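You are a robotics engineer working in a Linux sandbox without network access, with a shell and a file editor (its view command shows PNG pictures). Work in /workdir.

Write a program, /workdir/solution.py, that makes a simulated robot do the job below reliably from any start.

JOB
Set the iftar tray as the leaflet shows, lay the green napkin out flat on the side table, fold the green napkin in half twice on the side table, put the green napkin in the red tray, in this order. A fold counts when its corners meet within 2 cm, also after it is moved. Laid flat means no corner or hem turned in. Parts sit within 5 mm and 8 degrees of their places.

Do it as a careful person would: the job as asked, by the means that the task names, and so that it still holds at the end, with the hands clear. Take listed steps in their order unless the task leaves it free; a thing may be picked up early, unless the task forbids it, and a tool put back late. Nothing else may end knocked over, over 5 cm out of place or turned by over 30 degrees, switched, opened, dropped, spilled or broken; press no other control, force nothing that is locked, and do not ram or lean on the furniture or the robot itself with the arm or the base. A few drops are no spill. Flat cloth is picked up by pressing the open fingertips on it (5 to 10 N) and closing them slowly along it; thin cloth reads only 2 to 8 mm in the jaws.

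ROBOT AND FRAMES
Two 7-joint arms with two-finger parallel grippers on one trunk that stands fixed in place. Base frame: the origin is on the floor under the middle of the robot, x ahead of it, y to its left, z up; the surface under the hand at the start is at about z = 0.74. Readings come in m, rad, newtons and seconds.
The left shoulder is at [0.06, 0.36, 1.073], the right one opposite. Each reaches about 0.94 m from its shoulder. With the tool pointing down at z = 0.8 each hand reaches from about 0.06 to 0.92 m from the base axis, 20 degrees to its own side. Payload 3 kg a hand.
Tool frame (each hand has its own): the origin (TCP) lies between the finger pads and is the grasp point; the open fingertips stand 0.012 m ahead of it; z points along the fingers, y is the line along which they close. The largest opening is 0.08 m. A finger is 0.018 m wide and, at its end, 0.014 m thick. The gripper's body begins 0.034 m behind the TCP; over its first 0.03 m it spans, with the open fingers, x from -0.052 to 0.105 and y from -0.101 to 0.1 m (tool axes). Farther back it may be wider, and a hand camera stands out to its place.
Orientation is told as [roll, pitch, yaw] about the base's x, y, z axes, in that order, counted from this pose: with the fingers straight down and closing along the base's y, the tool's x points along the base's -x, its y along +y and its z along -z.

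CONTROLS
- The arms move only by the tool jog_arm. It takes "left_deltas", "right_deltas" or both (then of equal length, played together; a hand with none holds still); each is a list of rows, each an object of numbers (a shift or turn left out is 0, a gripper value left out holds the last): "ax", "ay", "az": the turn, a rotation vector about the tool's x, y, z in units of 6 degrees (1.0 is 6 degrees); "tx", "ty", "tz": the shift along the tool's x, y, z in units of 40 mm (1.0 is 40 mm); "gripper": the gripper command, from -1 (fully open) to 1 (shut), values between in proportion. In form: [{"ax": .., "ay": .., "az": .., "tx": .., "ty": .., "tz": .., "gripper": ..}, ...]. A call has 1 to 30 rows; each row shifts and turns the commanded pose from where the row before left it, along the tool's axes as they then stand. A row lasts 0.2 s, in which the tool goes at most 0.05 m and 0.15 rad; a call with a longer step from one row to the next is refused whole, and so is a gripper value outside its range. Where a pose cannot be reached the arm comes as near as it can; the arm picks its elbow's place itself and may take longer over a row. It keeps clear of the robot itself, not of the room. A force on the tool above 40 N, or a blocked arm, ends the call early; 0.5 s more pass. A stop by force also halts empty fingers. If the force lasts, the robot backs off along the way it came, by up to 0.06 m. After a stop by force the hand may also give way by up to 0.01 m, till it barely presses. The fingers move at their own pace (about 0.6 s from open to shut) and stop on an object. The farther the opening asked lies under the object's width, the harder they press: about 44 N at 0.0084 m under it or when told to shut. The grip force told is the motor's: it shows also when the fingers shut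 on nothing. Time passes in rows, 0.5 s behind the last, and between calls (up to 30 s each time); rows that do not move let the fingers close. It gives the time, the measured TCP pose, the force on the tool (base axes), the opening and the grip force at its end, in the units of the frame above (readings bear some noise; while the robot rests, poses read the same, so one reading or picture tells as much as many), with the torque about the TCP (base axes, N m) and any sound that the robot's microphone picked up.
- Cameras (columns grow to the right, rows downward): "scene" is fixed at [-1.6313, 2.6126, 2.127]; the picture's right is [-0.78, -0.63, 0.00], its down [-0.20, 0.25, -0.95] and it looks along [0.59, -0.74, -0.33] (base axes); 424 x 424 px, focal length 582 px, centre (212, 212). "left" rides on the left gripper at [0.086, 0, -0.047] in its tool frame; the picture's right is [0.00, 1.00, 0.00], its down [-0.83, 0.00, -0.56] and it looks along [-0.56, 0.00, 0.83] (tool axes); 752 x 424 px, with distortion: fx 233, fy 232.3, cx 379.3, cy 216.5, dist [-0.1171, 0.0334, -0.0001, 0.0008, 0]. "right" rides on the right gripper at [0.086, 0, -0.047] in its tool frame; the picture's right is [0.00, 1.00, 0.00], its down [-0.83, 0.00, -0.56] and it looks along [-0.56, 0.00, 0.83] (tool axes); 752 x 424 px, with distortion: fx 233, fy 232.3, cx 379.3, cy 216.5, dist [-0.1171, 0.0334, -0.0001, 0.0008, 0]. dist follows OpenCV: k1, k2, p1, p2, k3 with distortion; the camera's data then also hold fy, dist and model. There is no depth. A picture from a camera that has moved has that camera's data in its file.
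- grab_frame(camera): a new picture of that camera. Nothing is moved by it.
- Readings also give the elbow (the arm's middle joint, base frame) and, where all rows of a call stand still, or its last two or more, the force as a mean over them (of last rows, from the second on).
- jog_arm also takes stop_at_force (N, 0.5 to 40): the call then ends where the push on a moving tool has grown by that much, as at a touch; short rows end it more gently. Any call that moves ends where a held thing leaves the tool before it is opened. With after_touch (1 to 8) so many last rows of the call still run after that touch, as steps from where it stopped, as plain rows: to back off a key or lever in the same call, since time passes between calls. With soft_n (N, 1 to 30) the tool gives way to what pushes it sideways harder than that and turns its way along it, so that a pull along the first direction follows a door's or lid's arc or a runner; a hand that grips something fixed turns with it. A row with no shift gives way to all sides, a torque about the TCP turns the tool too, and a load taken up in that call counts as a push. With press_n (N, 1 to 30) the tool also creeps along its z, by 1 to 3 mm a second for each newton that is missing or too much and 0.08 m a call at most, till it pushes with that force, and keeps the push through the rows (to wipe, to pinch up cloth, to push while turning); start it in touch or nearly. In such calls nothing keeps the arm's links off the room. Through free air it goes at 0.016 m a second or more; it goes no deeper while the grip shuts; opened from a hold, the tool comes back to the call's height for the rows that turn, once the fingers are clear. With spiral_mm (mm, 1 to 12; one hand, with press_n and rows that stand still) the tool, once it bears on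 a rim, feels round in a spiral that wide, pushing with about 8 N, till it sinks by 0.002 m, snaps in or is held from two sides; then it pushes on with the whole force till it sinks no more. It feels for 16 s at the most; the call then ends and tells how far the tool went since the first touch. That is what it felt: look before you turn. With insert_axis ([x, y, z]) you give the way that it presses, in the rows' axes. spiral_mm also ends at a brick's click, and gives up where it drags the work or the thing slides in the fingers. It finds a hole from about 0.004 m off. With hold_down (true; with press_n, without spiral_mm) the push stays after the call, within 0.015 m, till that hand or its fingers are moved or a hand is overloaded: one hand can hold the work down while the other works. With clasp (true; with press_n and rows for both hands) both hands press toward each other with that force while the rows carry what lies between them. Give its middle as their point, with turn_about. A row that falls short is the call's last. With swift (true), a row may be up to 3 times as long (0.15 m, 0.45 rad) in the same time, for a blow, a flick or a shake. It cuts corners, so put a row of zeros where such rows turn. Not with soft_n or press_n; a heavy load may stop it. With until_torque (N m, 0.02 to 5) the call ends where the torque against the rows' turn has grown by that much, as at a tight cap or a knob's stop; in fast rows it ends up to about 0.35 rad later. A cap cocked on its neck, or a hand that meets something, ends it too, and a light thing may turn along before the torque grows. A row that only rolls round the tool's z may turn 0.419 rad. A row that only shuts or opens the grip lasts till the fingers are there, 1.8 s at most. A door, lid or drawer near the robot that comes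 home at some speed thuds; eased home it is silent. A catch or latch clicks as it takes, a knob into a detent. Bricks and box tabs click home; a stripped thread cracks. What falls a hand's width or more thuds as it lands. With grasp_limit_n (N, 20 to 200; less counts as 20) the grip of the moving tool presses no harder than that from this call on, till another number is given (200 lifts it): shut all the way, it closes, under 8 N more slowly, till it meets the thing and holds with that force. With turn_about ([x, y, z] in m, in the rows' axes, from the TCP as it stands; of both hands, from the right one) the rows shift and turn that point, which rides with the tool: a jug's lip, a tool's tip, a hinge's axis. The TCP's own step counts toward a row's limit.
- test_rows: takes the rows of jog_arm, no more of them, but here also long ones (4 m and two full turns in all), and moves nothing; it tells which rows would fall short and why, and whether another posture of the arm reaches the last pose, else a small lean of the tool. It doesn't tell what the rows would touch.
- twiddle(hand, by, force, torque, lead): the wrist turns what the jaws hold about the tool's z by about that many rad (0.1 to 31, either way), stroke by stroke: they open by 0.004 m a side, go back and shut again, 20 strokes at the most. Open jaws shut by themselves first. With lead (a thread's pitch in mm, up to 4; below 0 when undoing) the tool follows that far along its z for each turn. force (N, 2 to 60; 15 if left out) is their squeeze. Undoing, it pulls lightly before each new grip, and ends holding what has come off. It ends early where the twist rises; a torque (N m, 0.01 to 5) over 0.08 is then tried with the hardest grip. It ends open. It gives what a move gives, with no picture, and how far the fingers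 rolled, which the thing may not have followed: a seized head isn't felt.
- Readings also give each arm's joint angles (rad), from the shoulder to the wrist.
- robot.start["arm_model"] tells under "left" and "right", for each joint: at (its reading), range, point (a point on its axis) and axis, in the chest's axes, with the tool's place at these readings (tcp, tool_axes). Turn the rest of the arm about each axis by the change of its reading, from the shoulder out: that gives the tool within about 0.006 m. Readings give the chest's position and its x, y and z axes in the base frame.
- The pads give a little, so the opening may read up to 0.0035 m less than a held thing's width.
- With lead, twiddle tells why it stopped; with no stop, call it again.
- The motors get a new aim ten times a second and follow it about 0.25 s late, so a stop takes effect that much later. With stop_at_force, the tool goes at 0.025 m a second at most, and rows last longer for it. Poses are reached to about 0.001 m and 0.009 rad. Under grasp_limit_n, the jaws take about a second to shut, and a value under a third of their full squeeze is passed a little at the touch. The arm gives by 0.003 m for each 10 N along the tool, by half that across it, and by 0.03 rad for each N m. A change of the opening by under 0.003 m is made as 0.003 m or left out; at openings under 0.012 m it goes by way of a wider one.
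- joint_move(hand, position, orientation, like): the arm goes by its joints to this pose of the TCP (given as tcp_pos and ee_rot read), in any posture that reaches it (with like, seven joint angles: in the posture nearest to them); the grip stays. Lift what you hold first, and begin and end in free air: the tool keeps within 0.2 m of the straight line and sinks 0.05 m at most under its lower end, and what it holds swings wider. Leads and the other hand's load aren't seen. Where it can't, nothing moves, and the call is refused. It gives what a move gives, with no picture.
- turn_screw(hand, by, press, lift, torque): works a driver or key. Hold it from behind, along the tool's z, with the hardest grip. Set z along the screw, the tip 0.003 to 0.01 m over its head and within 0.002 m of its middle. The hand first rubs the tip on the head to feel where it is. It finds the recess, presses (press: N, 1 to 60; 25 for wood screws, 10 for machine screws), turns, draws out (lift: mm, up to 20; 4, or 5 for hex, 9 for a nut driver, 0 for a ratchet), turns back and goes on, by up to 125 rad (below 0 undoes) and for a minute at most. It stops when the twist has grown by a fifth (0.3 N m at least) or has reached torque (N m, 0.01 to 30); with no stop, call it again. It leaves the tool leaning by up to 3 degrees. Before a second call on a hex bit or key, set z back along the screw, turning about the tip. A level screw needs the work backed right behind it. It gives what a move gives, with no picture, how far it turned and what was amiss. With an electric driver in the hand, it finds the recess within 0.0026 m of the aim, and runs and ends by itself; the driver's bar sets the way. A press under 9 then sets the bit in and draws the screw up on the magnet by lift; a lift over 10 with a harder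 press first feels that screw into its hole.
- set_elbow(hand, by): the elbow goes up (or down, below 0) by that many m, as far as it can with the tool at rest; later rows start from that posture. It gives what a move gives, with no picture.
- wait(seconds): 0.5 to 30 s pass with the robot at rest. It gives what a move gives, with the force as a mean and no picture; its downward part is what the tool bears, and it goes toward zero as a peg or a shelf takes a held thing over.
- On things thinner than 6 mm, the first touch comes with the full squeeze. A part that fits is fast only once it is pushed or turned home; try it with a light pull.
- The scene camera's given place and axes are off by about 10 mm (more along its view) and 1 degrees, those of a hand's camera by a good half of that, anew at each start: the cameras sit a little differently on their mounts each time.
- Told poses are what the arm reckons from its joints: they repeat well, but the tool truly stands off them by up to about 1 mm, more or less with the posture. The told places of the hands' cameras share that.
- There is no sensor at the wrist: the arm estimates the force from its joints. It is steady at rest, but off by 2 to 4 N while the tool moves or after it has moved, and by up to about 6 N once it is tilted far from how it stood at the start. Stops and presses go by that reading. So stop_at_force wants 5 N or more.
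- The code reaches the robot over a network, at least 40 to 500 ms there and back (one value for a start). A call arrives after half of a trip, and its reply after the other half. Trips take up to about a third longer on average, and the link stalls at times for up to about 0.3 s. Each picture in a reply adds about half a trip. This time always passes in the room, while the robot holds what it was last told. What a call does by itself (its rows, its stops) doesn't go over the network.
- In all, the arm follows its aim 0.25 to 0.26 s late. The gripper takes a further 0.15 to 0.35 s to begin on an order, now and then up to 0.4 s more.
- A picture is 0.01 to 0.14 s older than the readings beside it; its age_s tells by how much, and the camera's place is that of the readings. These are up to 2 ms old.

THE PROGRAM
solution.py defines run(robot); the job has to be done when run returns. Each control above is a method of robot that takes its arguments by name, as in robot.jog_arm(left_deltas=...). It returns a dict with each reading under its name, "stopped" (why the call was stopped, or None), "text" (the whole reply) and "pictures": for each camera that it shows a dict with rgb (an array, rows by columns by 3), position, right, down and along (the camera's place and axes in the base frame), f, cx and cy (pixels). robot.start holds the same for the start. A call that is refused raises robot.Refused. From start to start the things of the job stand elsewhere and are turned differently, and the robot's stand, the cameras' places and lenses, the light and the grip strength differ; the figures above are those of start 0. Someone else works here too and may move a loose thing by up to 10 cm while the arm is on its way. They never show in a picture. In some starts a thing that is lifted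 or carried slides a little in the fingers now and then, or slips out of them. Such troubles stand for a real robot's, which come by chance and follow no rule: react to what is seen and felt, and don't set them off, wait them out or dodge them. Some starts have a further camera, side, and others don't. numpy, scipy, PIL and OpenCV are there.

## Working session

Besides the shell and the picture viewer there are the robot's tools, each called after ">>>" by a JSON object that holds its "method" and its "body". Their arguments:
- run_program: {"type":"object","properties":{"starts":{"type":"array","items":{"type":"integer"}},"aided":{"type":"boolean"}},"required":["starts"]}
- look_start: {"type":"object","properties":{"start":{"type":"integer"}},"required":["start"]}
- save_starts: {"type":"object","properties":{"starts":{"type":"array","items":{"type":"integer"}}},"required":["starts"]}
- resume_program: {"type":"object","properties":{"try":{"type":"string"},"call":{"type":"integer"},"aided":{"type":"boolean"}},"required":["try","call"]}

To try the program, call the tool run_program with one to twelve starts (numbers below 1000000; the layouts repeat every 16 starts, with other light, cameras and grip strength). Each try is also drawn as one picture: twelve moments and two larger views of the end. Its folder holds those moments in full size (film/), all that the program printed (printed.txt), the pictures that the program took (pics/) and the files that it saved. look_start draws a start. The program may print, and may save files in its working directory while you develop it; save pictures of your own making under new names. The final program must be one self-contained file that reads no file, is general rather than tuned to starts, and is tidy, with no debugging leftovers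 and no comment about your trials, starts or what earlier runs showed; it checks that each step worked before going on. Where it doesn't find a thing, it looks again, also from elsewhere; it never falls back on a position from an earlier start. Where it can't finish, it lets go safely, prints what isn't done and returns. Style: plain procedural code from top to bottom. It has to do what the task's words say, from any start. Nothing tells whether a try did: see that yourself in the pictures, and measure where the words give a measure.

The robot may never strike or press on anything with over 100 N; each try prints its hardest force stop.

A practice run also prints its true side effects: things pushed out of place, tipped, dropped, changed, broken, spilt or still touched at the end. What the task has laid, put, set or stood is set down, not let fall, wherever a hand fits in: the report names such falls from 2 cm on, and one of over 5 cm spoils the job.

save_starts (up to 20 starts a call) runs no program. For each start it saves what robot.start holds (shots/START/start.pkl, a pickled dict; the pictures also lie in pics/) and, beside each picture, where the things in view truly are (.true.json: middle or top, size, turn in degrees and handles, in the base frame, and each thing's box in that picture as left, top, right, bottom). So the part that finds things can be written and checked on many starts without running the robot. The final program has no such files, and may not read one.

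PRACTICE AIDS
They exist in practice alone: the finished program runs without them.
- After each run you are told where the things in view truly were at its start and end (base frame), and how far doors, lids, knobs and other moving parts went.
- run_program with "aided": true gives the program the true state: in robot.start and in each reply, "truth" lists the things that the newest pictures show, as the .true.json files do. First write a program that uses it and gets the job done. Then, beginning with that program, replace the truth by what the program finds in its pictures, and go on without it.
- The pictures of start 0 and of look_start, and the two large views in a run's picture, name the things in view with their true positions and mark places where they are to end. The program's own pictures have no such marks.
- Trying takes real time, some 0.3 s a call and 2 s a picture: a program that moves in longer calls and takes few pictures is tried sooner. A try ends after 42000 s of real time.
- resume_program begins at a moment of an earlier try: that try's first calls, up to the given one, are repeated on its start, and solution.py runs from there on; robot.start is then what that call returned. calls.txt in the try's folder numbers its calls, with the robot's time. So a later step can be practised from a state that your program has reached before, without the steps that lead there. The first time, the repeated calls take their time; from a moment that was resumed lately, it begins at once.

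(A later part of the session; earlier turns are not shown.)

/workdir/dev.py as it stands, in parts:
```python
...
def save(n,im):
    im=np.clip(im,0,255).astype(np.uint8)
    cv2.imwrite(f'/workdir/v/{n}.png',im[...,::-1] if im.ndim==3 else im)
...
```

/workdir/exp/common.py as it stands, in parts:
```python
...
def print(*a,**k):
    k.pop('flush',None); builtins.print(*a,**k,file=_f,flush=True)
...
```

View /workdir/v/a.png

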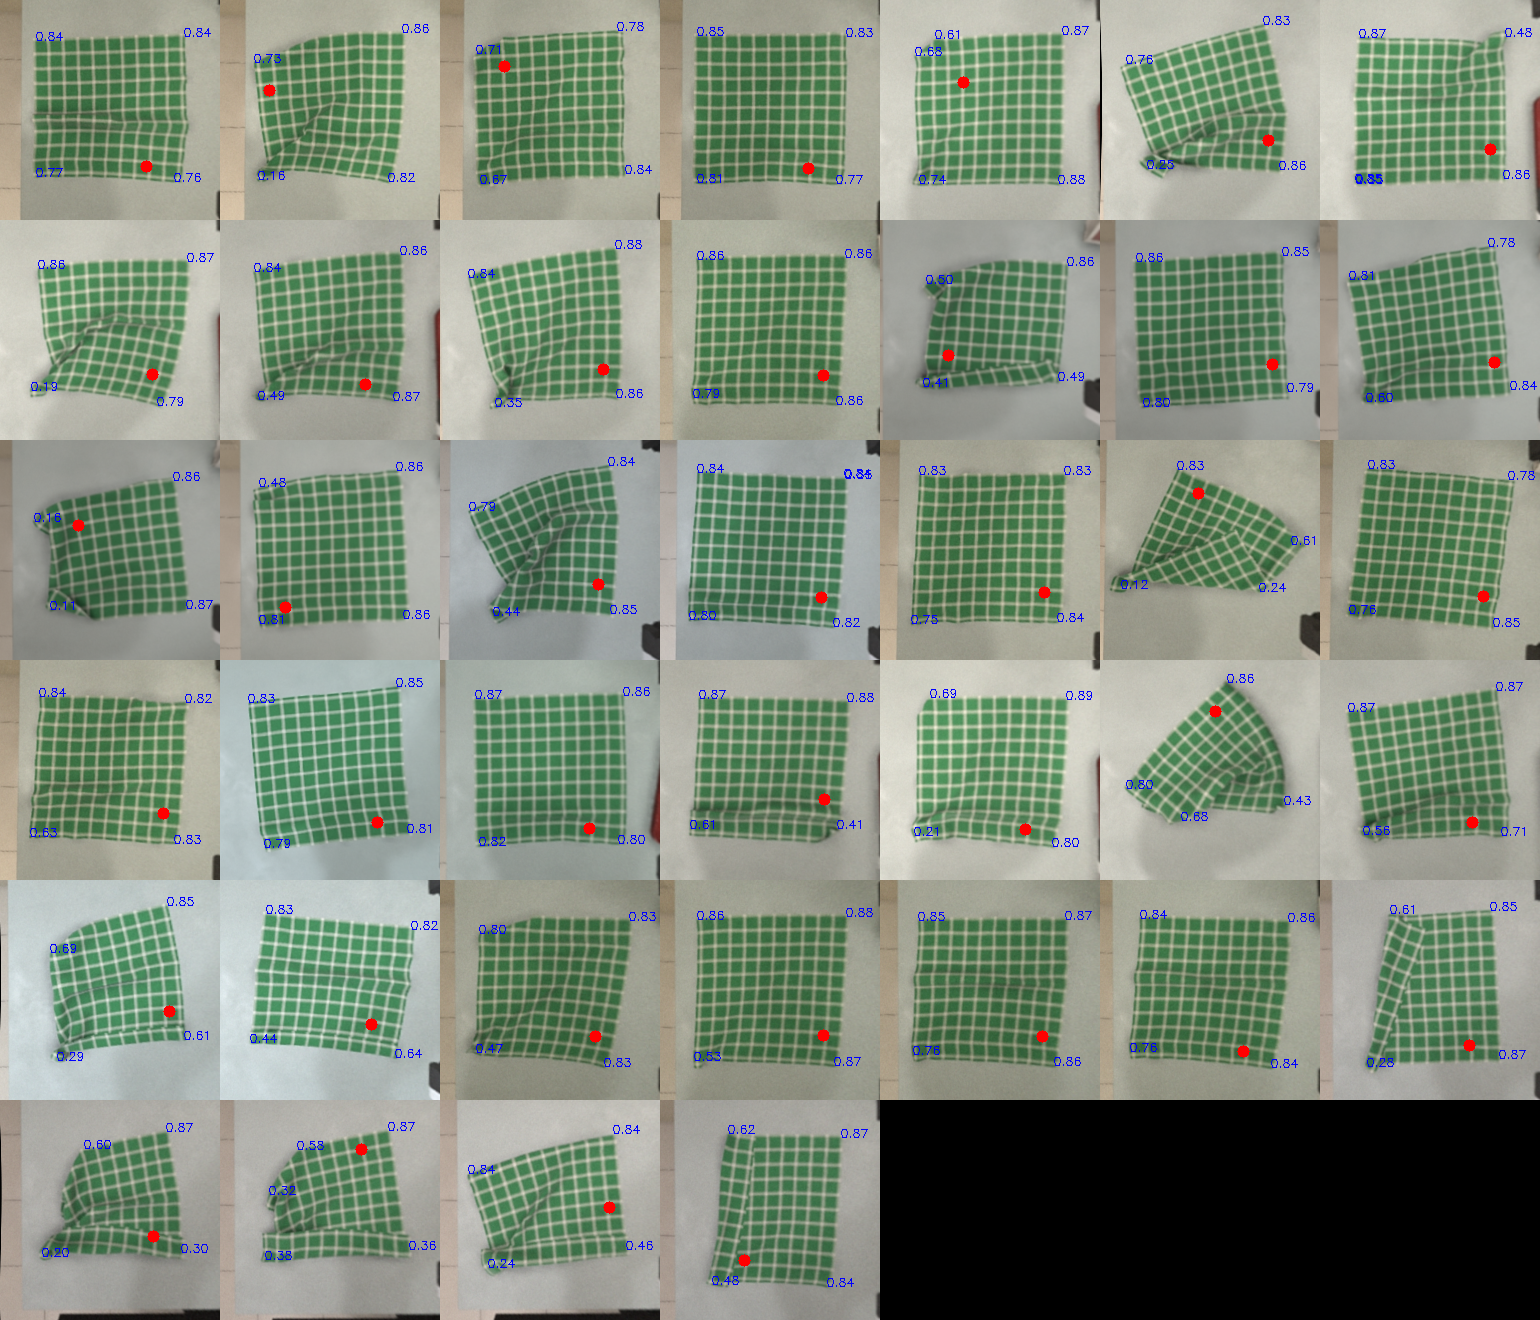

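```bash
cd /workdir && cat src/*.py > solution.py && python -m py_compile solution.py && wc solution.py && grep -n "open(\|pickle\|truth\|\.save\|imwrite" solution.py | head
```

```text
  2195  14326 112000 solution.py
```

>>> {"method": "run_program", "body": {"starts": [100]}}

```text
start 100: the program ran to its end; ended at 2108 s after 1806 calls; force stops 0; side effects: none; picture: runs/115_start100/film.png
truly, at the start (base frame, m): red tray middle [0.424, -0.219, 0.748], turned -97.0 degrees; steel coaster middle [0.376, -0.582, 0.758], turned 56.0 degrees; tea glass middle [0.663, -0.561, 0.767], turned -85.0 degrees; glass cover middle [0.543, -0.46, 0.766], turned -90.0 degrees; date bowl middle [0.398, -0.469, 0.762], turned -90.0 degrees; date middle [0.294, -0.461, 0.759], turned -115.0 degrees; date middle [0.449, -0.606, 0.749], turned 149.0 degrees; date middle [0.479, -0.473, 0.759], turned 92.0 degrees; green napkin middle [0.398, 0.035, 0.757], its own corners [[0.36, 0.022, 0.741], [0.319, 0.079, 0.743], [0.37, 0.103, 0.759], [0.468, -0.062, 0.741]], 31% lying open; side table top [0.625, -0.265, 0.74], turned -90.0 degrees; red tray top [0.369, -0.213, 0.744], turned -97.0 degrees; wooden board middle [0.433, -0.504, 0.745], turned -90.0 degrees; iftar tray leaflet middle [0.768, -0.273, 0.873], turned -100.0 degrees
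truly, at the end (base frame, m): red tray middle [0.424, -0.219, 0.748], turned -97.0 degrees; steel coaster middle [0.513, -0.284, 0.752], turned 131.0 degrees; tea glass middle [0.514, -0.284, 0.792], turned 0.0 degrees; glass cover middle [0.514, -0.284, 0.846], turned -60.0 degrees; date bowl middle [0.526, -0.186, 0.756], turned -15.0 degrees; date middle [0.526, -0.186, 0.757], turned -3.0 degrees; date middle [0.524, -0.205, 0.757], turned 173.0 degrees; green napkin middle [0.37, -0.206, 0.747], its own corners [[0.45, -0.144, 0.745], [0.451, -0.151, 0.745], [0.45, -0.14, 0.747], [0.449, -0.138, 0.746]], 26% lying open; side table top [0.625, -0.265, 0.74], turned -90.0 degrees; red tray top [0.369, -0.213, 0.744], turned -97.0 degrees; wooden board middle [0.433, -0.504, 0.745], turned -90.0 degrees
set_next_part broke off: the hand finds no room at the seat of the date.
move broke off: a pose is out of reach.
move broke off: a pose is out of reach.
move broke off: a pose is out of reach.
move broke off: a pose is out of reach.
move broke off: a pose is out of reach.
move broke off: a pose is out of reach.
set_next_part broke off: the hand finds no room.
A step with the napkin broke off: the right hand missed the side corner.
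A step with the napkin broke off: the right hand missed the side corner.
A step with the napkin broke off: the right hand missed the side corner.
A step with the napkin broke off: no corner of the napkin hangs free.
A step with the napkin broke off: no corner of the napkin hangs free.
Done: set the tray as the leaflet shows.
Done: lay the napkin out flat.
Done: fold the napkin in half twice.
Done: put the napkin in the tray.
```

```bash
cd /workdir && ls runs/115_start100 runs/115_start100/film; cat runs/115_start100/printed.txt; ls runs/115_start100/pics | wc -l
```

```text
runs/115_start100:
calls.txt
film
film.png
pics
printed.txt
solution.py

runs/115_start100/film:
00_0s.png
01_64s.png
02_113s.png
03_206s.png
04_319s.png
05_500s.png
06_727s.png
07_899s.png
08_1108s.png
09_1446s.png
10_1780s.png
11_2108s.png
set_next_part broke off: the hand finds no room at the seat of the date.
move broke off: a pose is out of reach.
move broke off: a pose is out of reach.
move broke off: a pose is out of reach.
move broke off: a pose is out of reach.
move broke off: a pose is out of reach.
move broke off: a pose is out of reach.
set_next_part broke off: the hand finds no room.
A step with the napkin broke off: the right hand missed the side corner.
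A step with the napkin broke off: the right hand missed the side corner.
A step with the napkin broke off: the right hand missed the side corner.
A step with the napkin broke off: no corner of the napkin hangs free.
A step with the napkin broke off: no corner of the napkin hangs free.
Done: set the tray as the leaflet shows.
Done: lay the napkin out flat.
Done: fold the napkin in half twice.
Done: put the napkin in the tray.
658
```

View /workdir/runs/115_start100/film.png

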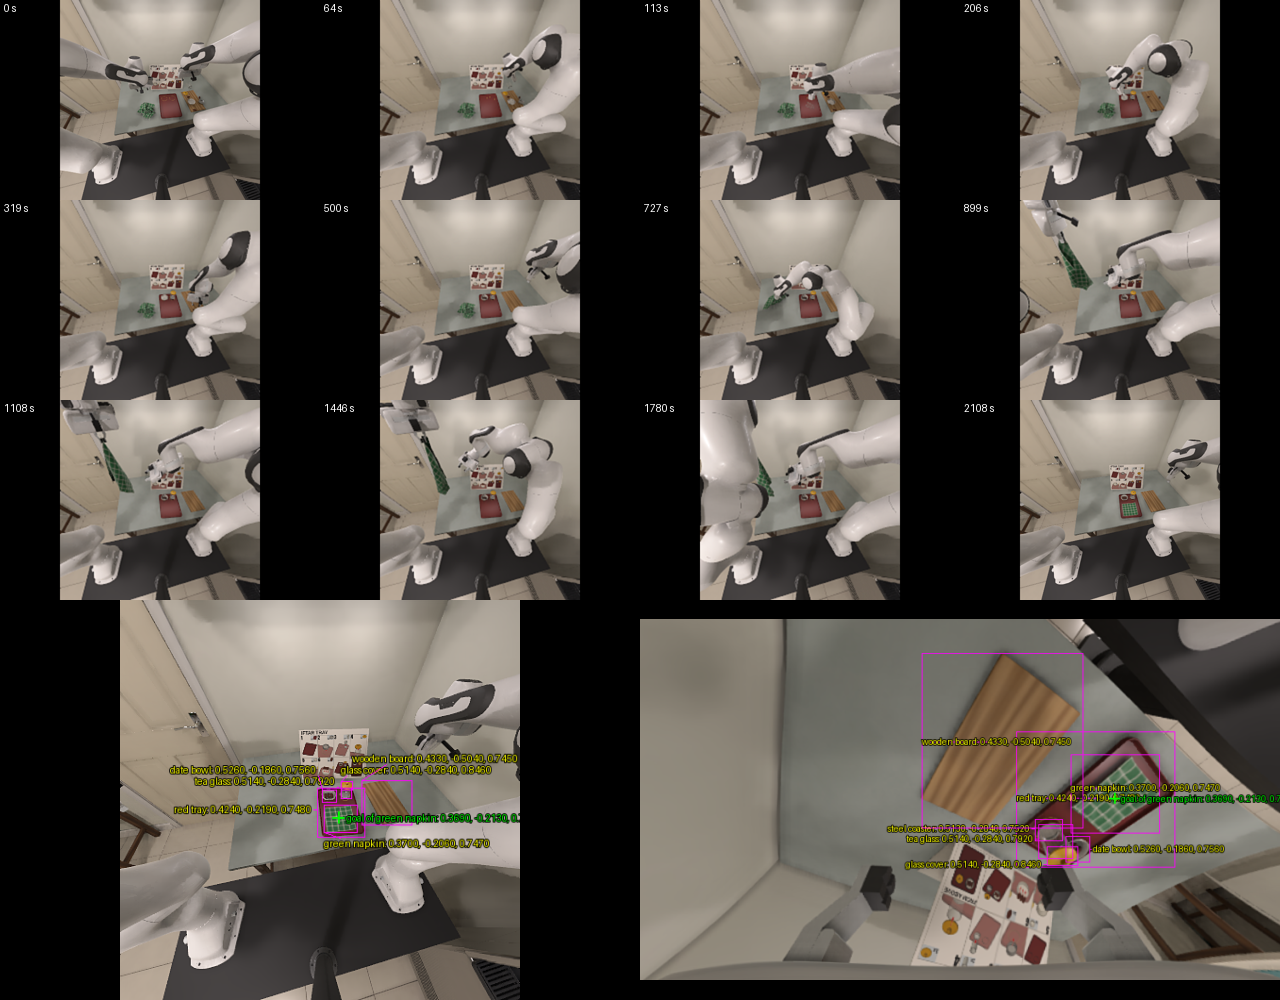

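```bash
cd /workdir && cat src/k_run.py src/f_setting.py
```

```text
# ---------------------------------------------------------------- the job

def run(robot):
    S.clear()
    S.update(robot=robot, reading=robot.start, mount={hand: np.zeros(6) for hand in HANDS},
             obstacles={}, wall=-1.0, table=(0.0, 1.0), held=None, loose=[], set=[], tried=[], margin=0.004, hems=np.zeros(2))
    done = set()
    if any(attempt(look_round) for _ in range(3)) and set_tray():
        done.add(SET)
        see_to_napkin(done)
        for hand in HANDS:
            attempt(park, hand)
    for step in (SET, LAY, FOLD, PUT):
        print(f"{'Done' if step in done else 'NOT done'}: {step}.")


# ---------------------------------------------------------------- setting the tray with the right hand

LEAFLET_ORDER = ("coaster", "glass", "cover", "bowl", "date", "date", "date")
STANDS_ON = {"glass": "coaster", "cover": "glass", "date": "bowl"}
FIRST_DATE = LEAFLET_ORDER.index("date")
DATE_PLACES = (0.0, 0.019, -0.019)    # side by side in the bowl, toward the glass
DATE_IN_HAND = np.array([0.0, 0.0, 0.0085])
YAWS = range(0, 360, 15)
# Circles that make up each part: how far along its axis, and their radius.
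PROFILE = {"coaster": ((0, 0.03), (-0.016, 0.027)),
           "glass": np.linspace((0, 0.029), (-0.088, 0.024), 9),
           "cover": ((-0.009, 0.025), (0, 0.031), (0.005, 0.018), (0.024, 0.007)),
           "bowl": ((0, 0.042), (0, 0.039), (-0.004, 0.038), (-0.008, 0.0365), (-0.025, 0.034)),
           "date": ((-0.017, 0.004), (-0.009, 0.008), (0, 0.009), (0.009, 0.008), (0.017, 0.004))}
# For each way of gripping: the opening to come with, and the least and the most that the jaws read on the part.
JAWS = {"coaster": (0.08, 0.05, 0.064), "glass": (0.08, 0.054, 0.062), "cover": (0.044, 0.009, 0.02), "bowl": (0.026, 0.0012, 0.008),
        "date": (0.05, 0.0322, 0.038), "date across": (0.031, 0.0147, 0.026), "date askew": (0.046, 0.0147, 0.038),
        "glass across": (0.076, 0.045, 0.062)}
LIGHT_GRIP = 0.0012   # dates are soft: the jaws close only this far beyond the least that they may read


def points_of(part):
    ring = circle(72) @ crosswise(part["axis"], np.array([0.6, 0.5, 0.62]))
    return np.vstack([part["centre"] + along * part["axis"] + radius * ring for along, radius in PROFILE[part["kind"]]])


def note_parts(*more):
    S["obstacles"]["parts"] = np.vstack([np.zeros((0, 3))] + [points_of(part) for part in (*S["loose"], *S["set"], *more)])


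def close_views(middle, views=()):
    """These views, and as many more from close by as make two."""
    views = list(views)
    for more in (50, -20, 100):
        if len(views) < 2:
            views += filter(None, [look_at("right", middle, bearing("right", middle) + more, 30, 0.2)])
    require(views, "there is no room for a close look")
    return views


def look_closer(part, views=()):
    """The part as two close views show it near the pose it was last known in, or None if it is not there."""
    middle = middle_of(part)
    views = close_views(middle, views)
    if part["kind"] == "date":
        part = best_of(views, "date", *resting_poses("date", middle[:2]))
    part = measured(views, part)
    return part if is_there(part) and part["match"] > 0.19 else None


def survey(spots, kinds):
    """Look down on these spots (x, y and the way to look) for the board and for the parts of these kinds that are not yet set."""
    views = list(filter(None, [look_at("right", at(spot, BOARD_Z), spot[2], 30, 0.28) for spot in spots]))
    require(views, "there is no room to look for the parts")
    board = None if "board" in S else find_board(views)
    if board is not None:
        S["board"] = board
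        S["obstacles"]["board"] = raised(placed(board, plan_grid(-BOARD_HALF, BOARD_HALF + 0.001, 0.005).reshape(-1, 2)), BOARD_Z - 0.003)
    S["loose"] = [part for part in S["loose"] if part["kind"] not in kinds]
    for kind in kinds:
        missing = LEAFLET_ORDER[len(S["set"]):].count(kind)
        if missing:
            found = find_parts(views, kind, S["loose"] + S["set"], 3 if kind == "glass" else missing)
            sure = (look_closer(part) if kind == "glass" and part["match"] < 0.32 else part for part in found)
            S["loose"] += itertools.islice(filter(None, sure), missing)
            note_parts()


def loose_parts(kind):
    """The parts of this kind that lie about, looked for where the last one was lost and then from ever new places."""
    if "lost at" in S:
        xy = S.pop("lost at")
        survey([np.r_[xy, bearing("right", xy) + more] for more in (-20, 40, 100)], [kind])
    for spots in (((-0.15, -0.24, 80), (0.02, -0.34, 80), (0.17, -0.3, 80)),
                  ((0.12, -0.12, 70), (0.0, 0.0, 60), (-0.1, -0.16, 60)),
                  ((-0.1, -0.38, 20), (0.05, -0.22, 0), (0.2, -0.42, 10))):
        if all(part["kind"] != kind for part in S["loose"]):
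            survey(np.array(spots) + at(S["tray"], 0), ("cover", "bowl", "coaster", "date", "glass"))
    found = [part for part in S["loose"] if part["kind"] == kind]
    require(found, f"no {kind} is to be seen")
    return found


def tipped(axis, slope):
    """The least turn that gives this axis that slope in degrees."""
    return turn(np.cross(axis, UP), slope - np.degrees(np.arcsin(np.clip(axis[2], -1, 1))))


def grips_of(part, how, pitch=0.0):
    """Poses in which the hand may grip the part in this way, each with how much less it is liked."""
    centre, axis = part["centre"], part["axis"]
    along = heading(axis)
    if how == "glass across":
        return [((middle_of(part) + slide * axis + 0.005 * UP, attitude(along + more, lean, roll)), abs(lean) + abs(roll) + 1000 * abs(slide))
                for more, lean, roll, slide in itertools.product((0, 180), (0, -15, 15), (0, -15, 15), (0, -0.015, 0.015, -0.028, 0.028))]
    if how in ("date across", "date askew"):
        turns = [(attitude(along + more, lean), abs(wrap(more, 180)) + 2 * abs(lean)) for more in YAWS for lean in (0, -24, 24, -38, 38)
                 if how == "date askew" or abs(wrap(more, 180)) <= 30]
        return [((centre - rise * axes[:, 2] + slide * axes[:, 0], axes), askew / 3 + 3000 * (abs(slide) + rise))
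                for axes, askew in turns for rise in (0.0075, 0.01) for slide in (0, -0.005, 0.005)]
    if how == "date":
        leans = [(pitch + facets * DATE_FACET + off, 2 * abs(off)) for facets in (-1, 0, 1) for off in (0, -8, 8)]
        turns = [(attitude(along + more, lean), abs(lean) + dislike) for more in (90, -90) for lean, dislike in leans if abs(lean) < 46]
        return [((centre - axes @ DATE_IN_HAND, axes), dislike) for axes, dislike in turns if tilt_of(part) < 12]
    if on_its_side(part):
        return [((centre - 0.016 * axis, attitude(along, lean)), 55 - lean) for lean in (55, 48)]
    level = tipped(axis, 90).T
    if how == "bowl":
        walls = [(level @ attitude(yaw), side, lean) for yaw in YAWS for side in (1, -1) for lean in (16, 6)]
        return [((centre + side * 0.04 * axes[:, 1], turn(axes[:, 0], side * lean) @ axes), 32 - 2 * lean) for axes, side, lean in walls]
    rise = {"coaster": 0.0, "glass": -0.012, "cover": 0.022}[how]
    return [((centre + (rise + shallow) * axis, level @ attitude(yaw, lean)), abs(lean) + 3000 * shallow)
            for yaw in YAWS for lean in (0, -14, 14) for shallow in (0.0, 0.004)]


def ease(goal, opening):
    """How much room hand and arm have in this pose, and how little the wrist is twisted. Below 0 there is no room."""
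    wrist, twist, bend = wrist_of("right", *goal)
    tips = goal[0] + np.vstack([box_corners(*box.T) for box in hand_boxes(opening)[:2]]) @ goal[1].T
    room = min(clearance(*goal, opening, ("held",)) - S["margin"], tips[:, 2].min() - TABLE_Z - 0.001,
               reach_margin("right", *goal) + 0.03, np.linalg.norm(wrist[:2]) - FOLDED_ARM, 0.001 * (bend + 22))
    return room if room < 0 else 0.05 + min(room, 0.012) + 0.1 * min(reach_margin("right", *goal), 0.03) - 0.012 * (twist / 120) ** 2


def backed(goal, distance):
    return goal[0] - distance * goal[1][:, 2], goal[1]


def lifted(goal, height):
    return goal[0] + height * UP, goal[1]


def ranked(grips, opening):
    """The poses among the grips that leave room, the easiest first."""
    eased = [(ease(goal, opening), dislike, goal) for goal, dislike in grips]
    return [goal for room, _, goal in sorted(eased, key=lambda e: 0.0004 * e[1] - e[0]) if room > 0]


def with_room_at_seat(part, grips):
    """Those of the grips round an upright part with which it can also be put on its seat, liked the more the easier that is."""
    kind = part["kind"]
    there = grips_of(dict(part, centre=seat_of(kind), axis=UP), kind)
    rooms = np.reshape([ease(goal, JAWS[kind][0]) for goal, _ in there], (len(YAWS), -1)).max(0)
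    return [(goal, dislike - 2500 * room) for (goal, dislike), room in zip(grips, itertools.cycle(rooms)) if room > 0]


def come_near(goals, near, opening):
    """Take the hand to the pose near the first of the goals that the arm reaches, and give that goal, or None."""
    for goal in goals[:10]:
        path = route("right", near(goal), 0.0, opening)
        if feasible({"right": path + [goal]}):
            follow({"right": path}, step=0.035 if S["held"] else 0.045, opening=None if S["held"] else opening)
            return goal
    return None


def most_like(goals, goal):
    require(goals, "the hand finds no room")
    return min(goals, key=lambda g: np.linalg.norm(g[0] - goal[0]) + 0.1 * np.linalg.norm(g[1] - goal[1]))


def in_hand():
    """The held part in the base frame, after a check that the jaws still read its width."""
    held, (place, axes) = S["held"], pose("right")
    require(JAWS[held["how"]][1] < gap("right") < JAWS[held["how"]][2], f"the {held['kind']} is not in the fingers")
    return dict(held, centre=place + axes @ held["centre"], axis=axes @ held["axis"])


def note_held(part):
    place, axes = pose("right")
    S["held"] = dict(part, centre=(part["centre"] - place) @ axes, axis=part["axis"] @ axes)


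def take(part, how, pitch=0.0):
    """Look at the part once more from just above it, grip it and lift it. Tells whether there was room for this grip."""
    kind, opening = part["kind"], JAWS[how][0]
    note_parts()
    grips = grips_of(part, how, pitch)
    goals = ranked(grips if kind == "date" or on_its_side(part) else with_room_at_seat(part, grips), opening)
    note_parts(part)
    straighten("right")
    goal = come_near(goals, lambda g: backed(g, 0.065 if kind == "glass" else 0.05), opening)
    if goal is None:
        return False
    view = look("right")
    require(is_there(measured([view], part)), f"the {kind} is no longer where it was seen")
    part = measured([view, view], part, part["views"])
    note_parts()
    goal = most_like([grip for grip, _ in grips_of(part, how, pitch) if ease(grip, opening) > -0.004], goal)
    follow({"right": [backed(goal, 0.04), goal]}, step=0.003 if kind == "date" else 0.005, stop_at_force=8)
    set_fingers("right", JAWS[how][1] - LIGHT_GRIP if kind == "date" else 0.0, grasp_limit_n=20 if kind == "date" else 25)
    closing = pose("right")[1][:, 1] * (how != "bowl")
    note_held(dict(part, how=how, origin=goal, centre=part["centre"] - closing * ((part["centre"] - pose("right")[0]) @ closing)))
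    in_hand()
    move("right", *lifted(goal, 0.035), step=0.015)
    return True


def ways_to_put(centre, slope):
    """Poses of the hand that bring the held part's own point to centre, its axis at that slope."""
    level = pose("right")[1] if S["held"]["kind"] == "date" else tipped(in_hand()["axis"], slope) @ pose("right")[1]
    return [(centre - axes @ S["held"]["centre"], axes) for axes in (turn(UP, yaw) @ level for yaw in YAWS)]


def set_down(goal, leeway=0.012):
    """Lower the held part to goal or till it touches, let it go and draw the hand back."""
    move("right", *lifted(goal, 0.022), step=0.015)
    kind = in_hand()["kind"]
    jog(rows_along({"right": [lifted(goal, height) for height in (0.004, 0.002, 0.001, 0.0)]}, 0.004), stop_at_force=7)
    in_hand()
    require(pose("right")[0][2] < goal[0][2] + leeway, f"the {kind} met something on its way down")
    set_fingers("right", min(gap("right") + (0.005 if kind == "date" else 0.016), MAX_GAP))
    S["held"] = None
    move("right", *backed(pose("right"), 0.055), step=0.015)


def look_after(part):
    """The part as it is seen, from where the hand stands and from above, near the pose in which it was let go."""
    note_parts(part)
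    S["lost at"] = middle_of(part)[:2]
    seen = look_closer(part, [look("right")])
    require(seen, f"the {part['kind']} is not where it was let go")
    return seen


def lay_ready(part, pitch):
    """Move a lying glass or a date, that cannot be gripped as its place needs, to a spot where it can."""
    kind = part["kind"]
    require(any(take(part, how) for how in JAWS if how.startswith(kind + " ")), f"the hand finds no room at the {kind}")
    if kind == "glass":
        middle, slope = at(placed(S["tray"], [0, -0.03]), TRAY_Z + GLASS_LYING), np.degrees(GLASS_SLOPE)
    else:
        spots = placed(S.get("board", S["tray"]), plan_grid([-0.1, -0.04], [0.101, 0.041], 0.02).reshape(-1, 2))
        spot = max(spots, key=lambda xy: min(np.linalg.norm(S["obstacles"]["parts"][:, :2] - xy, axis=1).min(), 0.09)
                   - 0.5 * abs(np.linalg.norm(xy - SHOULDER["right"][:2]) - 0.42) + 0.2 * np.linalg.norm(xy - seat_of("cover")[:2]))
        middle, slope = at(spot, surface_z(spot) + HEIGHT[kind] + 0.001 + 0.008 * abs(in_hand()["axis"][2])), 0

    def laid(axes):
        axis = axes @ S["held"]["axis"]
        axis = tipped(axis, slope) @ axis
        return {"kind": kind, "axis": axis, "centre": middle + axis * (HEIGHT[kind] / 2 if kind == "glass" else 0)}

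    goals = [(laid(axes)["centre"] - axes @ S["held"]["centre"], axes) for _, axes in ways_to_put(middle, slope)]
    after = [max(ease(grip, JAWS[kind][0]) - 0.0004 * dislike for grip, dislike in grips_of(laid(goal[1]), kind, pitch)) for goal in goals]
    opening = gap("right") + 0.016
    goal = come_near(ranked([(g, -2500 * room) for g, room in zip(goals, after) if room > 0], opening), lambda g: lifted(g, 0.035), opening)
    require(goal, f"the hand finds no room to lay the {kind} down")
    part = laid(goal[1])
    set_down(goal)
    S["loose"].append(look_after(part))


def seat_of(kind):
    """Where a part of this kind belongs; for dates, the middle of their row."""
    ring = placed(S["tray"], BOWL_RING if kind in ("bowl", "date") else GLASS_RING)
    below = next((part["centre"][:2] for part in S["set"] if part["kind"] == STANDS_ON.get(kind)), ring)
    return at(below + np.clip((ring - below) / 2, -0.0008, 0.0008), SEAT_Z[kind])


def in_row(along):
    """The place in the bowl that far along the row of dates."""
    return seat_of("date") + along * at(direction(S["tray"][2]), 0)


def row_so_far():
    """How far along the row each date in the bowl lies."""
    return [(date["centre"] - seat_of("date"))[:2] @ direction(S["tray"][2]) for date in S["set"][FIRST_DATE:]]


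def next_in_row():
    """The place for the next date, moved a little where a neighbour leaves it too little room."""
    free = list(DATE_PLACES)
    for along in row_so_far():
        del free[np.abs(np.subtract(free, along)).argmin()]
    crowding = sum(np.sign(free[0] - along) * max(2 * RADIUS["date"] + 0.0005 - abs(free[0] - along), 0) for along in row_so_far())
    return in_row(free[0] + np.clip(crowding, -0.0025, 0.0025))


def dates_in_bowl(views):
    """The dates that these views show in the bowl."""
    row, across = at(direction(S["tray"][2]), 0), raised(direction(S["tray"][2] + np.array([70, 80, 90, 100, 110])).T, 0)
    centres = seat_of("date") + np.multiply.outer(np.arange(-0.026, 0.027, 0.002), row)
    guesses = [best_of(views, "date", np.repeat(centre + np.outer([-0.003, 0, 0.003], across[2]), 5, 0), np.tile(across, (3, 1))) for centre in centres]
    dates = []
    for guess in sorted(guesses, key=lambda date: -date["match"]):
        if guess["match"] > 0.15 and all(abs((guess["centre"] - date["centre"]) @ row) > 0.014 for date in dates):
            dates += filter(is_there, [refine(views, guess, (0.001, 0.001, 0), (0.05, 0.05, 0))])
    return dates[:len(DATE_PLACES)]


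def count_dates(*views):
    """Look into the bowl, and take the dates that lie in it as set."""
    S["set"][FIRST_DATE:] = dates_in_bowl(close_views(seat_of("date"), views))
    note_parts()


def over_bowl(offset):
    """Poses, as low as the fingers get, that hold a date over its place: they do not fit between it and the bowl's wall."""
    goals, seat = [], next_in_row()
    for (more, pitch), roll in itertools.product(((0, 0), (0, -8), (0, -16), (180, 24), (180, 30), (180, 36)), (0, -7, 7)):
        axes = attitude(S["tray"][2] + more, pitch, roll)
        poses = ((seat + height * UP - axes @ offset, axes) for height in np.arange(0.009, 0.024, 0.0005))
        goals += itertools.islice((p for p in poses if clearance(*p, 0.041, ("held",)) > 0.0015), 1)
    goals = [goal for goal in goals if min(ease(lifted(goal, height), 0.04) for height in (0.012, 0.02, 0.03)) > 0]
    return sorted(goals, key=lambda goal: goal[0][2] + 0.1 * abs(goal[1][2, 1]) + 0.005 * (wrist_of("right", *goal)[1] / 110) ** 4)


def check_seat(view, kind):
    """Measure in this view what the part is to sit on. Tells whether that is still there."""
    if kind not in STANDS_ON:
        return kind == "bowl" or len(ring_pixels(view, seat_of(kind)[:2], 0.004)) > 20
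    step = LEAFLET_ORDER.index(STANDS_ON[kind])
    below = refine([view], dict(S["set"][step], axis=UP), (0.002, 0.002, 0), 0)
    if below["match"] < 0.17:
        del S["set"][step:]
        return False
    if np.linalg.norm(below["centre"] - S["set"][step]["centre"]) > 0.0025:
        S["set"][step] = below
        note_parts()
    return True


def ways_to_seat(kind):
    if kind == "date":
        return over_bowl(S["held"]["centre"])
    return ranked([(goal, 0) for goal in ways_to_put(seat_of(kind), 90)], min(gap("right") + 0.016, MAX_GAP))


def bring_to_seat(kind):
    """Carry the held part over its seat, look at both once more, and set it down."""
    for _ in range(3):
        goal = come_near(ways_to_seat(kind), lambda g: lifted(g, 0.045), gap("right"))
        require(goal, f"the hand finds no room at the seat of the {kind}")
        view = look("right")
        if kind != "date":
            note_held(refine([view], in_hand(), (0, 0, 0.002), 0))
        if check_seat(view, kind):
            set_down(most_like(ways_to_seat(kind), goal), 0.006 if kind == "glass" else 0.012)
            return
        require(kind == "coaster" and find_tray("right"), f"the seat of the {kind} is no longer where it was")
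    raise RuntimeError("the tray does not keep still")


def roll_aside(along, beyond):
    """Roll the first date, that has not stayed in the bowl's middle, on to the place at that side with the shut fingertips."""
    side, axes = np.sign(along), over_bowl(DATE_IN_HAND)[0][1]
    corners = box_corners([-0.009, 0.009], [0], [TIP]) @ axes.T
    edge = corners[(side * corners[:, :2] @ direction(S["tray"][2])).argmax()]
    start, end = [(at(in_row(side * way) - edge, SEAT_Z["date"] - 0.002 - corners[:, 2].min()), axes)
                  for way in (abs(along) - 0.015, DATE_PLACES[1] - 0.011 + beyond)]
    require(come_near([start], lambda g: backed(g, 0.05), 0.0), "the hand finds no room over the bowl")
    follow({"right": [start, end]}, step=0.002, stop_at_force=6)
    move("right", *backed(end, 0.055), step=0.015)
    count_dates(look("right"))


def check_set(kind):
    """Look at the part that was just let go on its seat. It counts as set if it is in its place, and as loose if not."""
    if kind == "date":
        S["lost at"] = seat_of(kind)[:2]
        count_dates(look("right"))
        for beyond in (0.001, 0.003, 0.005):
            if len(row_so_far()) == 1 and 0.0035 < abs(row_so_far()[0]) < DATE_PLACES[1] - 0.0035:
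                roll_aside(row_so_far()[0], beyond)
    else:
        part = look_after({"kind": kind, "centre": seat_of(kind), "axis": UP})
        if np.linalg.norm((part["centre"] - seat_of(kind))[:2]) < 0.003 and tilt_of(part) < 7:
            S["set"].append(dict(part, centre=at(part["centre"], SEAT_Z[kind])))
        else:
            S["loose"].append(part)


def set_next_part():
    """Do what comes next for the leaflet's next part, and count it as set once it is seen in its place."""
    kind, pitch = LEAFLET_ORDER[len(S["set"])], 0.0
    if kind == "date":
        goals = over_bowl(DATE_IN_HAND)
        require(goals, "the hand finds no room over the bowl")
        pitch = wrap(np.degrees(np.arcsin(goals[0][1][2, 0])), DATE_FACET)
    part = max(loose_parts(kind), key=lambda p: reach_margin("right", p["centre"], attitude(45)) + 5 * p["centre"][2] - tries_near(p["centre"]))
    tries = tries_near(part["centre"])
    S["tried"].append(part["centre"][:2])
    S["lost at"], S["margin"] = middle_of(part)[:2], max(0.004 - 0.001 * tries, 0.001)
    S["loose"] = [other_part for other_part in S["loose"] if other_part is not part]
    part = tries and look_closer(part) or part
    if take(part, kind, pitch):
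        bring_to_seat(kind)
        check_set(kind)
    else:
        require(kind == "date" or on_its_side(part), f"the hand finds no room at the {kind}")
        lay_ready(part, pitch)
    del S["lost at"]
    note_parts()


def put_back():
    """After a step on the tray broke off: set a part that is still held back where it was, and rise."""
    attempt(move, "right", *lifted(pose("right"), 0.04), step=0.007)
    if S["held"] and gap("right") < (JAWS[S["held"]["how"]][1] if S["held"]["kind"] == "date" else 0.0012):
        S["lost at"] = pose("right")[0][:2]
    elif S["held"]:
        come_near([S["held"]["origin"]], lambda g: lifted(g, 0.035), gap("right"))
        jog(rows_along({"right": [(at(pose("right")[0], S["held"]["origin"][0][2]), pose("right")[1])]}, 0.005), stop_at_force=7)
        set_fingers("right", min(gap("right") + 0.016, MAX_GAP))
        attempt(move, "right", *backed(pose("right"), 0.055), step=0.015)
    S["held"] = None
    attempt(move, "right", *in_reach("right", at(pose("right")[0], max(pose("right")[0][2], 0.88)), pose("right")[1]))


def set_tray():
    """Set the parts in the leaflet's order. Tells whether all of them were set."""
    for _ in range(24):
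        if len(S["set"]) < len(LEAFLET_ORDER) and not attempt(set_next_part):
            put_back()
            if len(S["set"]) >= FIRST_DATE:
                attempt(count_dates)
    return len(S["set"]) == len(LEAFLET_ORDER)


def look_round():
    """Find tray, leaflet and table, and measure how both cameras sit on the hands."""
    move("left", [0.45, pose("left")[0][1] + 0.2, 1.07])
    require(find_tray("right"), "the tray is not to be seen")
    require(locate_leaflet("right"), "the leaflet is not to be seen")
    park("right")
    views = calibrate("left", [])
    require(measure_table(), "the table's edges are not to be seen")
    park("left")
    calibrate("right", views)
```

```bash
cd /workdir && ls runs/115_start100/pics | grep png | sed -n '1,90p' | tr '\n' ' '; echo; grep -n "" runs/115_start100/calls.txt | sed -n '1,5p'
```

```text
000_left.png 000_right.png 000_scene.png 005_right.png 008_right.png 016_left.png 020_left.png 025_left.png 029_left.png 033_left.png 040_right.png 044_right.png 049_right.png 053_right.png 058_right.png 062_right.png 066_right.png 071_right.png 082_right.png 090_right.png 095_right.png 1002_left.png 1006_left.png 1009_left.png 100_right.png 1012_left.png 1015_left.png 1029_right.png 1032_right.png 1035_right.png 1038_right.png 1041_right.png 1044_right.png 1047_right.png 1050_right.png 1053_right.png 1056_right.png 1059_right.png 1062_right.png 1065_right.png 1069_right.png 1072_right.png 1086_right.png 1089_right.png 1092_right.png 1095_right.png 1098_right.png 1101_right.png 1104_right.png 1107_right.png 1110_right.png 1113_right.png 1116_right.png 1120_right.png 1123_right.png 1126_right.png 1129_right.png 1149_left.png 1157_right.png 1171_left.png 1174_left.png 1177_left.png 117_right.png 1180_left.png 1183_left.png 1197_right.png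 1200_right.png 1203_right.png 1206_right.png 1209_right.png 1212_right.png 1215_right.png 1218_right.png 1221_right.png 1224_right.png 1227_right.png 1230_right.png 1233_right.png 1236_right.png 1239_right.png 125_right.png 1260_left.png 1267_right.png 1281_left.png 1284_left.png 1287_left.png 1290_left.png 1293_left.png 1298_left.png 1301_left.png 
1:1 0.1 s test_rows
2:2 1.6 s jog_arm
3:3 1.7 s test_rows
4:4 3.2 s jog_arm
5:5 3.3 s grab_frame
```

```bash
cd /workdir && python - <<'E'
import glob,os,re
from PIL import Image,ImageDraw
d='runs/115_start100/'
T={int(l.split()[0]):float(l.split()[1]) for l in open(d+'calls.txt') if l[0].isdigit()}
fs=sorted(glob.glob(d+'pics/*_right.png'),key=lambda f:int(os.path.basename(f).split('_')[0]))
fs=[f for f in fs if 330<T.get(int(os.path.basename(f).split('_')[0]),0)<690]
print(len(fs))
fs=fs[-24:]
W=Image.new('RGB',(4*376,6*212))
for i,f in enumerate(fs):
    im=Image.open(f).resize((376,212)); n=int(os.path.basename(f).split('_')[0])
    ImageDraw.Draw(im).text((4,4),f"{n} {T[n]:.0f}s",fill='yellow'); W.paste(im,(i%4*376,i//4*212))
W.save('v/a.png')
E
```

```text
42
```

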